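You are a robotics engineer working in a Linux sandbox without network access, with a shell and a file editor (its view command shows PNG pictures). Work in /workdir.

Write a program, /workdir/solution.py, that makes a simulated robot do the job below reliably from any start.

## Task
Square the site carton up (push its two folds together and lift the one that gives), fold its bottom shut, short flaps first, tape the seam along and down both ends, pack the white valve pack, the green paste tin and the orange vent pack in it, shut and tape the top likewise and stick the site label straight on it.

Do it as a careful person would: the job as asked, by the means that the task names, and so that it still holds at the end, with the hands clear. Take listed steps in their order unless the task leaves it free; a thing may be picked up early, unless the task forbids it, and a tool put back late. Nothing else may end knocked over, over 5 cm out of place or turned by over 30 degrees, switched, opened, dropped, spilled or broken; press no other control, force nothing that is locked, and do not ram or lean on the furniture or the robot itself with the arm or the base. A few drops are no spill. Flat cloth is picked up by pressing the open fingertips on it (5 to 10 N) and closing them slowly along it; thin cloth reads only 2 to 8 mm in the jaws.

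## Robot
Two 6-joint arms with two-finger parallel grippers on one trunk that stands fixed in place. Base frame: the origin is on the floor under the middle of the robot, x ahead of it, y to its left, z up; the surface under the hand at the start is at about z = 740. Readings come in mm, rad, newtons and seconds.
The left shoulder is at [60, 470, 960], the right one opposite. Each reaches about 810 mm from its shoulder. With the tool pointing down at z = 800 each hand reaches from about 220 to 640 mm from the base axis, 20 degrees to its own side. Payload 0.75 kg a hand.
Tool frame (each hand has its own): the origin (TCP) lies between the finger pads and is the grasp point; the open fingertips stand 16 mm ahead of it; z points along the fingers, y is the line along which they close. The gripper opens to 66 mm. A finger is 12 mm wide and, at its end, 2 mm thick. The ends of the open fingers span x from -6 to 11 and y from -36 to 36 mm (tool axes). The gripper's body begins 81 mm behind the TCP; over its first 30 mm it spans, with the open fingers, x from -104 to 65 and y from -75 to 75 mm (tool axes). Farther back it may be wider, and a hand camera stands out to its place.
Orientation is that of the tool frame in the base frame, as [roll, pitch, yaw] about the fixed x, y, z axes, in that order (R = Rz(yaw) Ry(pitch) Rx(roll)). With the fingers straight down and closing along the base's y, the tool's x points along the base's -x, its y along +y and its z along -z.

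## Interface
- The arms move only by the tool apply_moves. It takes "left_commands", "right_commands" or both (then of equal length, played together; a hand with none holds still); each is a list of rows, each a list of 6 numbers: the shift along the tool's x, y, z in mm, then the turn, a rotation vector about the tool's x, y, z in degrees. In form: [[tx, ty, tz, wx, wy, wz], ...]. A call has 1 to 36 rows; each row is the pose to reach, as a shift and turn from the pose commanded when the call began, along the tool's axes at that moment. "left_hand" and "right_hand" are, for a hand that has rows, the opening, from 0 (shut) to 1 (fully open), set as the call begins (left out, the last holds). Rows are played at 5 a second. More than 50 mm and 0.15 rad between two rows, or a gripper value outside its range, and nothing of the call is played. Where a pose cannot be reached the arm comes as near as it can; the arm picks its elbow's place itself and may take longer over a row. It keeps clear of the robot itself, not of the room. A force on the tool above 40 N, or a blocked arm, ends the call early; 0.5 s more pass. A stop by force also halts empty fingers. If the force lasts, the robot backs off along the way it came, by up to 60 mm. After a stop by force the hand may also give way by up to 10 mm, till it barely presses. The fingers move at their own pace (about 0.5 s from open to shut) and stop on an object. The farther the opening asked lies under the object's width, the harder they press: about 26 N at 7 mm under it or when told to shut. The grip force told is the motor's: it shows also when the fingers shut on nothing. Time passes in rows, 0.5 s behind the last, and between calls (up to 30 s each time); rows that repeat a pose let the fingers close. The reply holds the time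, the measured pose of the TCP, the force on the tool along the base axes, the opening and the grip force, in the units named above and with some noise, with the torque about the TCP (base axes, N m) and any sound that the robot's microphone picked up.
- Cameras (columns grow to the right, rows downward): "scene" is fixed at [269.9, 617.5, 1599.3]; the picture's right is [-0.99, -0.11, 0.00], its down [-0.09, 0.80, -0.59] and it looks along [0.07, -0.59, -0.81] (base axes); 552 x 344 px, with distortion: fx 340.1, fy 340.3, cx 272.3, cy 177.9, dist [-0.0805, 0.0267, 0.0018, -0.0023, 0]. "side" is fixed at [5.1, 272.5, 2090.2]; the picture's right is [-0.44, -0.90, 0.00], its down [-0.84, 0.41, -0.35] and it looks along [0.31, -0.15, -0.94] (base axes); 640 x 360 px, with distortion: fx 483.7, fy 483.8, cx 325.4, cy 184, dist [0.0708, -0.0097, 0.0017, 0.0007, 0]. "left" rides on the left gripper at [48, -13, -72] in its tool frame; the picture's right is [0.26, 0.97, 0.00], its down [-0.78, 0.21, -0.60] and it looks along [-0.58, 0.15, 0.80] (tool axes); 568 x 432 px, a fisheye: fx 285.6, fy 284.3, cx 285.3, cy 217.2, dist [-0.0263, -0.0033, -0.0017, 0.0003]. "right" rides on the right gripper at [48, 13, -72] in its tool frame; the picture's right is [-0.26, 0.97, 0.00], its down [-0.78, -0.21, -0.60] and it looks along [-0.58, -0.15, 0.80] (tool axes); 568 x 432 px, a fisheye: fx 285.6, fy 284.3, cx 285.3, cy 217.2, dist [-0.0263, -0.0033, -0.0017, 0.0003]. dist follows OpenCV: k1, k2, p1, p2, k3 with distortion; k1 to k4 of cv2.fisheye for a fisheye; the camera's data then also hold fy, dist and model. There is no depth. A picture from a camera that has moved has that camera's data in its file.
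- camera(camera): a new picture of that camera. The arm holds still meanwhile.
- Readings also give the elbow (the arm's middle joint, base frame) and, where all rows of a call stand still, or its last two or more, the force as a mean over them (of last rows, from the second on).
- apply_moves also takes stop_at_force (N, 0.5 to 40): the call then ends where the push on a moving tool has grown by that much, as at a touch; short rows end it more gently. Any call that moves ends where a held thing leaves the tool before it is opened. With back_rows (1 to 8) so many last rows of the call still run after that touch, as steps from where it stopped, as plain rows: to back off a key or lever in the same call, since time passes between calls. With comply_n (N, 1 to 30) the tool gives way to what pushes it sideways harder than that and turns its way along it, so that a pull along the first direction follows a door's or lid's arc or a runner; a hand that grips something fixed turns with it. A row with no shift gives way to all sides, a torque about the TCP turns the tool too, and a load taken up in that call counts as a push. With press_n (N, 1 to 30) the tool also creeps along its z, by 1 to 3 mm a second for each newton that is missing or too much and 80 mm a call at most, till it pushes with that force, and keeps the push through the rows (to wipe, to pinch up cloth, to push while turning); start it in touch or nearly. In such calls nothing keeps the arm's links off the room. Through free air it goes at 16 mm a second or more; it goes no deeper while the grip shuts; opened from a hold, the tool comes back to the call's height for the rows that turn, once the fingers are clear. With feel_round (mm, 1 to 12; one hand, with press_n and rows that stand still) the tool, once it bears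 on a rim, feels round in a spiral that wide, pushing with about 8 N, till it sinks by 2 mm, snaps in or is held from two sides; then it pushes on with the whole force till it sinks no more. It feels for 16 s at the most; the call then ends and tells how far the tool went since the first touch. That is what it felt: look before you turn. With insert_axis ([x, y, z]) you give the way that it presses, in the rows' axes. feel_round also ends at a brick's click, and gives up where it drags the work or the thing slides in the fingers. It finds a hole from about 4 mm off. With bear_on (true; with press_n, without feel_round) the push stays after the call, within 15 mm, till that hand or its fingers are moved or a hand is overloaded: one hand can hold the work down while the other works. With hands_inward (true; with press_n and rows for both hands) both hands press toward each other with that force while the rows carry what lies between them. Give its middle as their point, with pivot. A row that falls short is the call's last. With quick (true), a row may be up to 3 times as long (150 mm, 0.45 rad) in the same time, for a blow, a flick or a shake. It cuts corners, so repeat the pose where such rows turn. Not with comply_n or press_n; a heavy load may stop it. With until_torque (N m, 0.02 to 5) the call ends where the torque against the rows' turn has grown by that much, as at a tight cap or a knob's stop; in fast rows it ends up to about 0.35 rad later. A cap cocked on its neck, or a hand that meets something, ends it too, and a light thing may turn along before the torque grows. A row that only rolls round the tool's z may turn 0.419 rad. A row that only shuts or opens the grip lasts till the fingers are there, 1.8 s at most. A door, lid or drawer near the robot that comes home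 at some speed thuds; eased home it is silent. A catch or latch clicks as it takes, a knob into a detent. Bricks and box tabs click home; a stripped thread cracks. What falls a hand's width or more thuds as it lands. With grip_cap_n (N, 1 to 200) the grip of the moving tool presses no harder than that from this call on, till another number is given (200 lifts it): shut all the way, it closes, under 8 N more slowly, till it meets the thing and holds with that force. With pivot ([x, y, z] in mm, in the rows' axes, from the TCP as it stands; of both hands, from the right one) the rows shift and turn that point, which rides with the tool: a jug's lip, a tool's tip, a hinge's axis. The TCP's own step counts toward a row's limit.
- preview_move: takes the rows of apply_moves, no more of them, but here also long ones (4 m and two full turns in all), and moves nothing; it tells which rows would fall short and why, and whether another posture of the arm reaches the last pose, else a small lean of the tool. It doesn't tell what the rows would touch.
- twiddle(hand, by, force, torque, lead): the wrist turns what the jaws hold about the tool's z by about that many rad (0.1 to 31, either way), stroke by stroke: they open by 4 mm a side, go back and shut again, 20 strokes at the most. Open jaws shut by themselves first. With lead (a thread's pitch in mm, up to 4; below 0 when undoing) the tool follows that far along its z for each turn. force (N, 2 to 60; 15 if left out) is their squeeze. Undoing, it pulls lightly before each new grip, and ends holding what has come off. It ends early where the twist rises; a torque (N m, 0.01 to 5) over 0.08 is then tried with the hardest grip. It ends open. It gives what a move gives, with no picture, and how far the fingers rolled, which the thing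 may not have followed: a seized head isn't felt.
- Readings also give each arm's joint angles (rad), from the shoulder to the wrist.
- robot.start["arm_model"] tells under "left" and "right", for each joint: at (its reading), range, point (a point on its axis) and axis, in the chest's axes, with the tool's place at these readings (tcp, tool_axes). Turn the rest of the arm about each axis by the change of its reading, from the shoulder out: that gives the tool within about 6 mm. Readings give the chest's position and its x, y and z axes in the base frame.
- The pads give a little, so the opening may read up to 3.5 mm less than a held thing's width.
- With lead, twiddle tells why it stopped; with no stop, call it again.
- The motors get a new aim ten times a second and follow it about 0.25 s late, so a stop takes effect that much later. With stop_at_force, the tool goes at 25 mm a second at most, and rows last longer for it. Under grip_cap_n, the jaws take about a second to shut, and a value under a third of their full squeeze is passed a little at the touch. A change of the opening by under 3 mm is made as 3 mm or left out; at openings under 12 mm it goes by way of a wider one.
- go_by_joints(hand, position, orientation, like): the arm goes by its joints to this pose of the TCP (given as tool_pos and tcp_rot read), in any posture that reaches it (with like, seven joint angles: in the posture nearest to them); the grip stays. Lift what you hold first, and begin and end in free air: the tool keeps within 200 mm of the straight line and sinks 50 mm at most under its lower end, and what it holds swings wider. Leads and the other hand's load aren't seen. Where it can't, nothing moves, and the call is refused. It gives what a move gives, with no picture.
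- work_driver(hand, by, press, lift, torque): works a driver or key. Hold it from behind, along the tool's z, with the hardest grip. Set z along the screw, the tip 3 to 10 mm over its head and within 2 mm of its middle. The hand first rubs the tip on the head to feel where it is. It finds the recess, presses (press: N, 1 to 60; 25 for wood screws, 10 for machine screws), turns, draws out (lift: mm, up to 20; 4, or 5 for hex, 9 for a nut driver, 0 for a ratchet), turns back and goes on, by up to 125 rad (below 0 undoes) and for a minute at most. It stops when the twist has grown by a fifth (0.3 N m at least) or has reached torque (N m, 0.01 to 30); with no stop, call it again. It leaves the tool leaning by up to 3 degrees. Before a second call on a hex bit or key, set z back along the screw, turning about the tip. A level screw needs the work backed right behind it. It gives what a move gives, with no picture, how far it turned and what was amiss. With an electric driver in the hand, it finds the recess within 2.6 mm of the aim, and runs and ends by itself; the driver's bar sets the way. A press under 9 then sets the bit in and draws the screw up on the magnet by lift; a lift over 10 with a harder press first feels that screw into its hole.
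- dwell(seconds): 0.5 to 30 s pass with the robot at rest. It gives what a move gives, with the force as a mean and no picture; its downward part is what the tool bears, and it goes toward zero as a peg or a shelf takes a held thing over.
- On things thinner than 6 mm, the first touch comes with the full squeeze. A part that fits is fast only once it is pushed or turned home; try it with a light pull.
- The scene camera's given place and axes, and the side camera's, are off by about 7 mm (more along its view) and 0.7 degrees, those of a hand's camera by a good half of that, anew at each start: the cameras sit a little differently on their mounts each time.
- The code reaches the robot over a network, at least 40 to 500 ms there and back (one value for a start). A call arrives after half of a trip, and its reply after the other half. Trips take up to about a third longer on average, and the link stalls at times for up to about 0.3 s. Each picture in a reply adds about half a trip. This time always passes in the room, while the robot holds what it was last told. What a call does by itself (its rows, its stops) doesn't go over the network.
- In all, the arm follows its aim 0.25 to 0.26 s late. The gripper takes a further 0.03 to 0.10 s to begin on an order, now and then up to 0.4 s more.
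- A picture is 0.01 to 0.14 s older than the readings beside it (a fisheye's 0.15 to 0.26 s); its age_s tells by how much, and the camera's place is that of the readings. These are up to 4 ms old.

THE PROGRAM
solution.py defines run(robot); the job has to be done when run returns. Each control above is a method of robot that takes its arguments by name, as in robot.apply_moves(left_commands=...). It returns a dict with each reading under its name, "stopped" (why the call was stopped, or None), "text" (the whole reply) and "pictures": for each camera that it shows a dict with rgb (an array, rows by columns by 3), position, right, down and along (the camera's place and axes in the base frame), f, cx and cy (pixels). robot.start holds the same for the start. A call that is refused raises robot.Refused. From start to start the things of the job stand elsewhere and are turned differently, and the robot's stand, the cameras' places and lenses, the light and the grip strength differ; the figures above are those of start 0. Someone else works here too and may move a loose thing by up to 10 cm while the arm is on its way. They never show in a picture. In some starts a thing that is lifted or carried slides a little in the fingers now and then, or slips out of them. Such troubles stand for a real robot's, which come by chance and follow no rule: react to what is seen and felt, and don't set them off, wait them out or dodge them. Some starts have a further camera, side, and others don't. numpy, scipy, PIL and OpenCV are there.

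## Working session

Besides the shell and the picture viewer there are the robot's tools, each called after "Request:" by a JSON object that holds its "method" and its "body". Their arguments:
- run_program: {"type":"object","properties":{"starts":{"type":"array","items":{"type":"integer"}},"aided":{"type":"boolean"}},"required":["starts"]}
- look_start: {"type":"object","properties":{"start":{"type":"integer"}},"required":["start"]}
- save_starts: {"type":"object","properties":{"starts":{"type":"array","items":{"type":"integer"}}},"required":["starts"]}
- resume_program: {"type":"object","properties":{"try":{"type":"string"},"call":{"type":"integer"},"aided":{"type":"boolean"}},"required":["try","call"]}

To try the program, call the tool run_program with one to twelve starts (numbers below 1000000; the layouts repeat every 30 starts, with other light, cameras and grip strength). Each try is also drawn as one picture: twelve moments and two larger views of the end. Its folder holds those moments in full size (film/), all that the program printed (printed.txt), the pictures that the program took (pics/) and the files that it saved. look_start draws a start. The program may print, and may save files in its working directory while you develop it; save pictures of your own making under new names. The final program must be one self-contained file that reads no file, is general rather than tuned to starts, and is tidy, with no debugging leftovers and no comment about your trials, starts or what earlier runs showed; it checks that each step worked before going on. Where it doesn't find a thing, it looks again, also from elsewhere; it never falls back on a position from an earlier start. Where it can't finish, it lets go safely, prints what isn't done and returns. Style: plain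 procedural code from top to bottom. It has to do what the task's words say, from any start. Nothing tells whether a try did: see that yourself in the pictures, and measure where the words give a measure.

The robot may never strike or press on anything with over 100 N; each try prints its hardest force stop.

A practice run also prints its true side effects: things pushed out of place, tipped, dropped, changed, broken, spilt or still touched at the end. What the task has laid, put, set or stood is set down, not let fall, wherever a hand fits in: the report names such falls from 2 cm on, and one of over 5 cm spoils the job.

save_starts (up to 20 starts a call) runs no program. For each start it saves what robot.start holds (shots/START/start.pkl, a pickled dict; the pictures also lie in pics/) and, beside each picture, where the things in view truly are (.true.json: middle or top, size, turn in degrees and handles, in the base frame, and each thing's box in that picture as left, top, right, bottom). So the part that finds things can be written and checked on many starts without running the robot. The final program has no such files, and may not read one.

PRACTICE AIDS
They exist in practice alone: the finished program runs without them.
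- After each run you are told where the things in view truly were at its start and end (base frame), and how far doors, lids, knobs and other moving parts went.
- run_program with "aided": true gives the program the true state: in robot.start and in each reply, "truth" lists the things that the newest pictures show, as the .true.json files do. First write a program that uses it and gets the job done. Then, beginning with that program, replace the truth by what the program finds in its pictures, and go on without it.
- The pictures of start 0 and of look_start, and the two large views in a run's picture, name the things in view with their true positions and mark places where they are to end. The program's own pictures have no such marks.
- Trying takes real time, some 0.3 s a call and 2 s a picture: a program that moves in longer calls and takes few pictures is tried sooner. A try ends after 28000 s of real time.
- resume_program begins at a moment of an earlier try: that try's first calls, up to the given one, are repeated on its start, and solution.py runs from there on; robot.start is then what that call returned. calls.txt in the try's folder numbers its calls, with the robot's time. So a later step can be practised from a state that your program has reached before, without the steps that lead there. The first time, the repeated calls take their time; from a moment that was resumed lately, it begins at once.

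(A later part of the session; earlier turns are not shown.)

View /workdir/view/last.png

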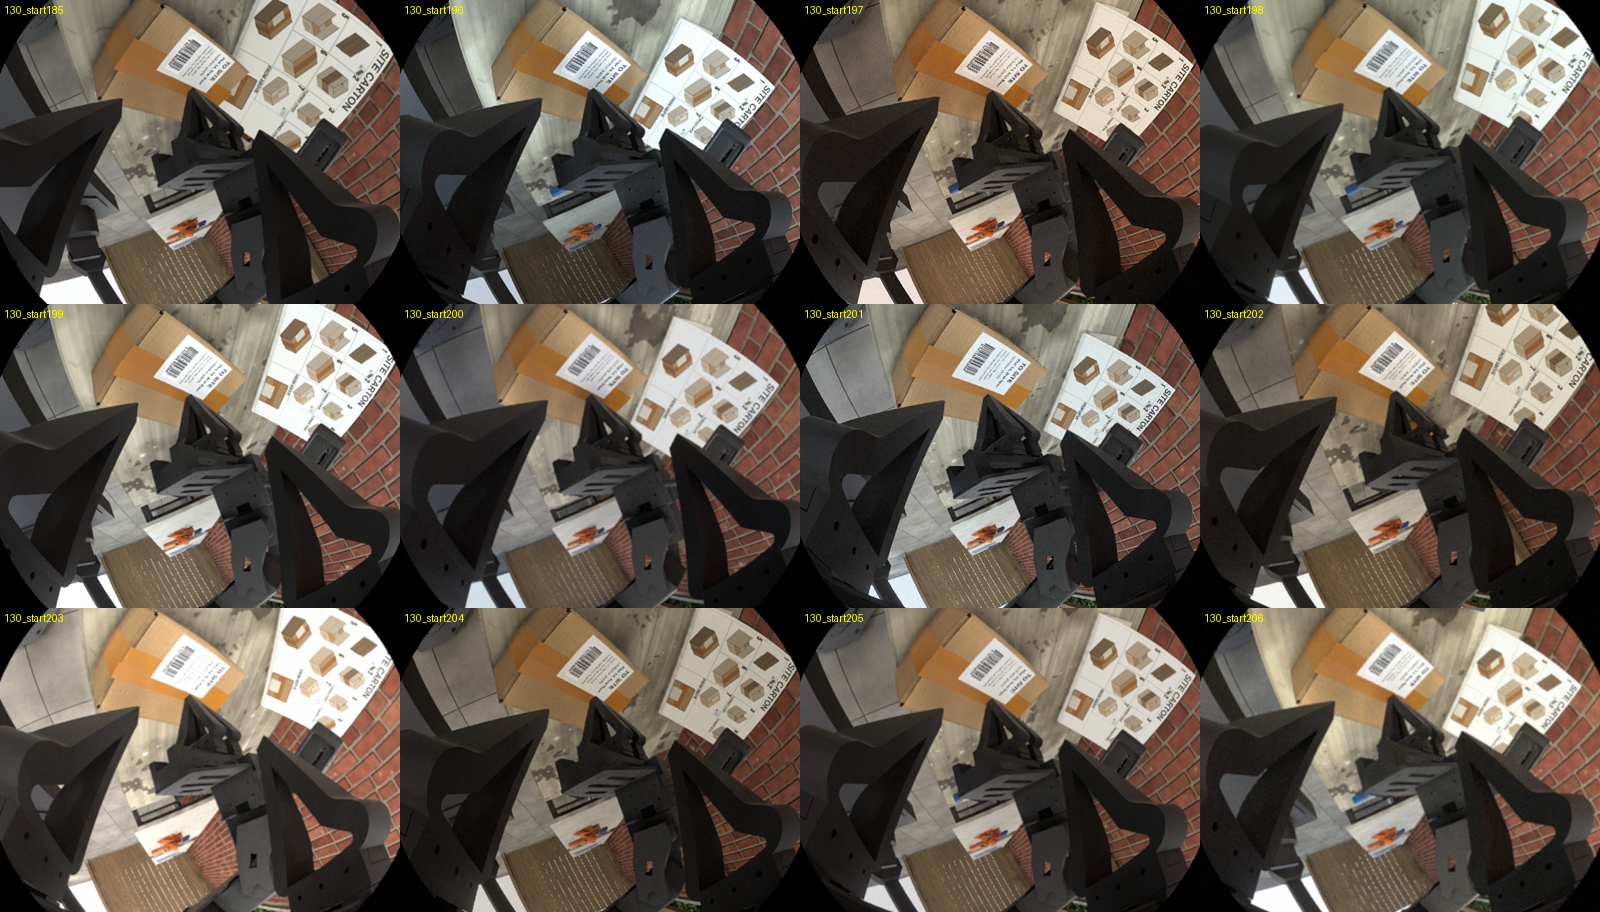

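```bash
cd /workdir && python3 - <<'EOF'
import cv2, numpy as np
L=[(196,'687_right'),(200,'714_right'),(201,'505_left'),(201,'508_right'),(201,'684_left'),(201,'688_right')]
ims=[]
for s,n in L:
    im=cv2.rotate(cv2.imread(f'runs/130_start{s}/pics/{n}.png'),cv2.ROTATE_180); cv2.putText(im,f'{s} {n}',(5,22),0,0.7,(0,255,255),2); ims.append(im)
cv2.imwrite('view/check130.png',np.vstack([np.hstack(ims[:3]),np.hstack(ims[3:])]))
EOF
```

```text
(no output)
```

View /workdir/view/check130.png

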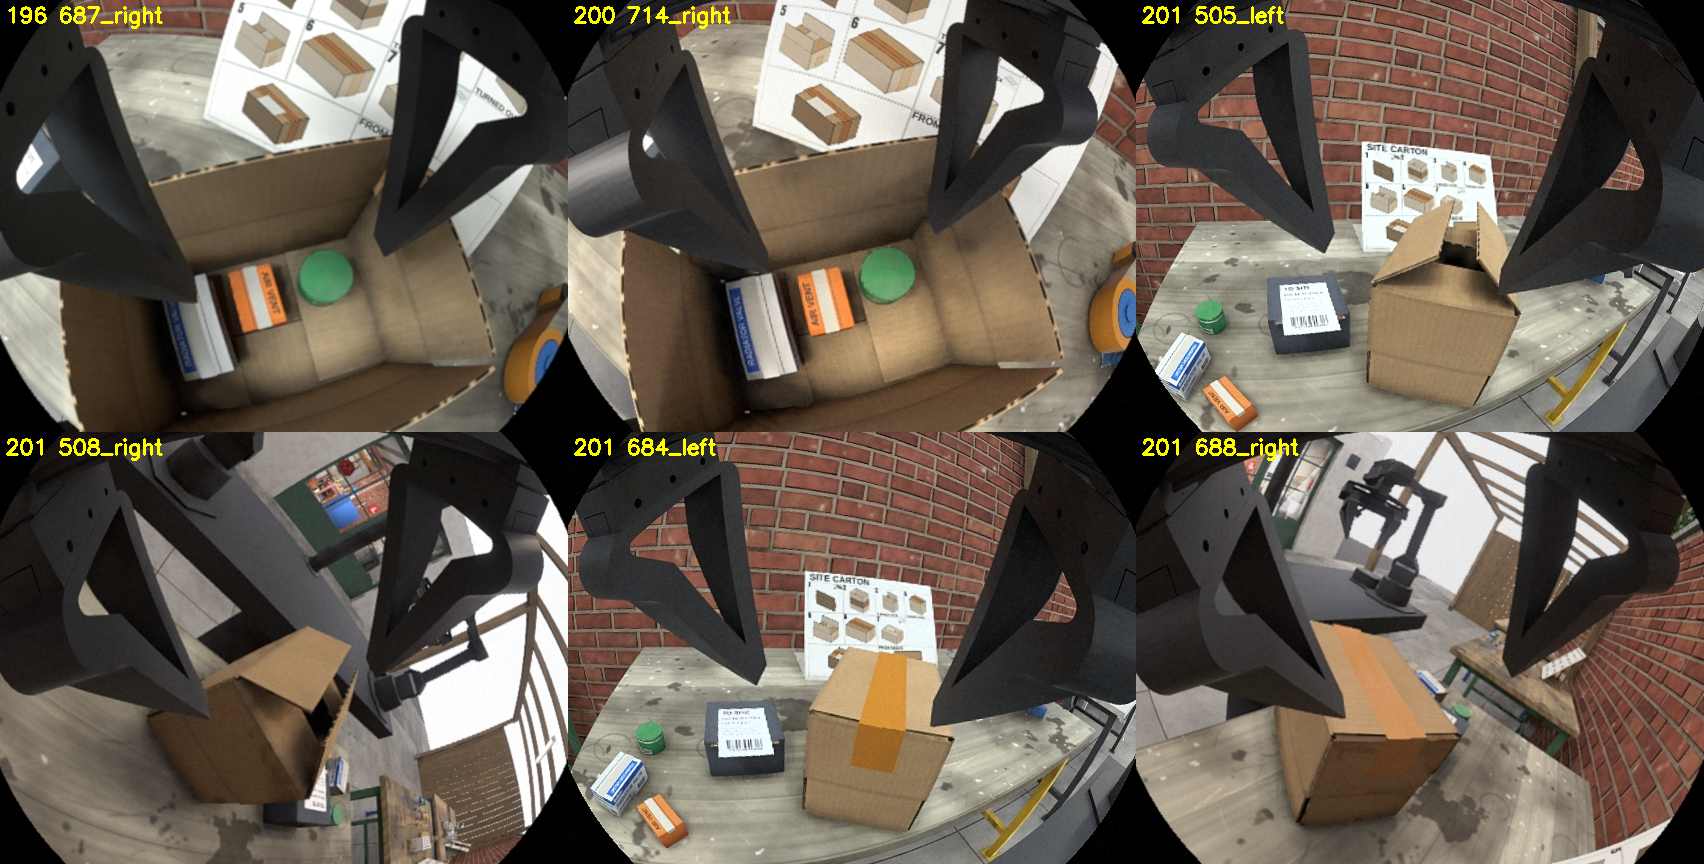

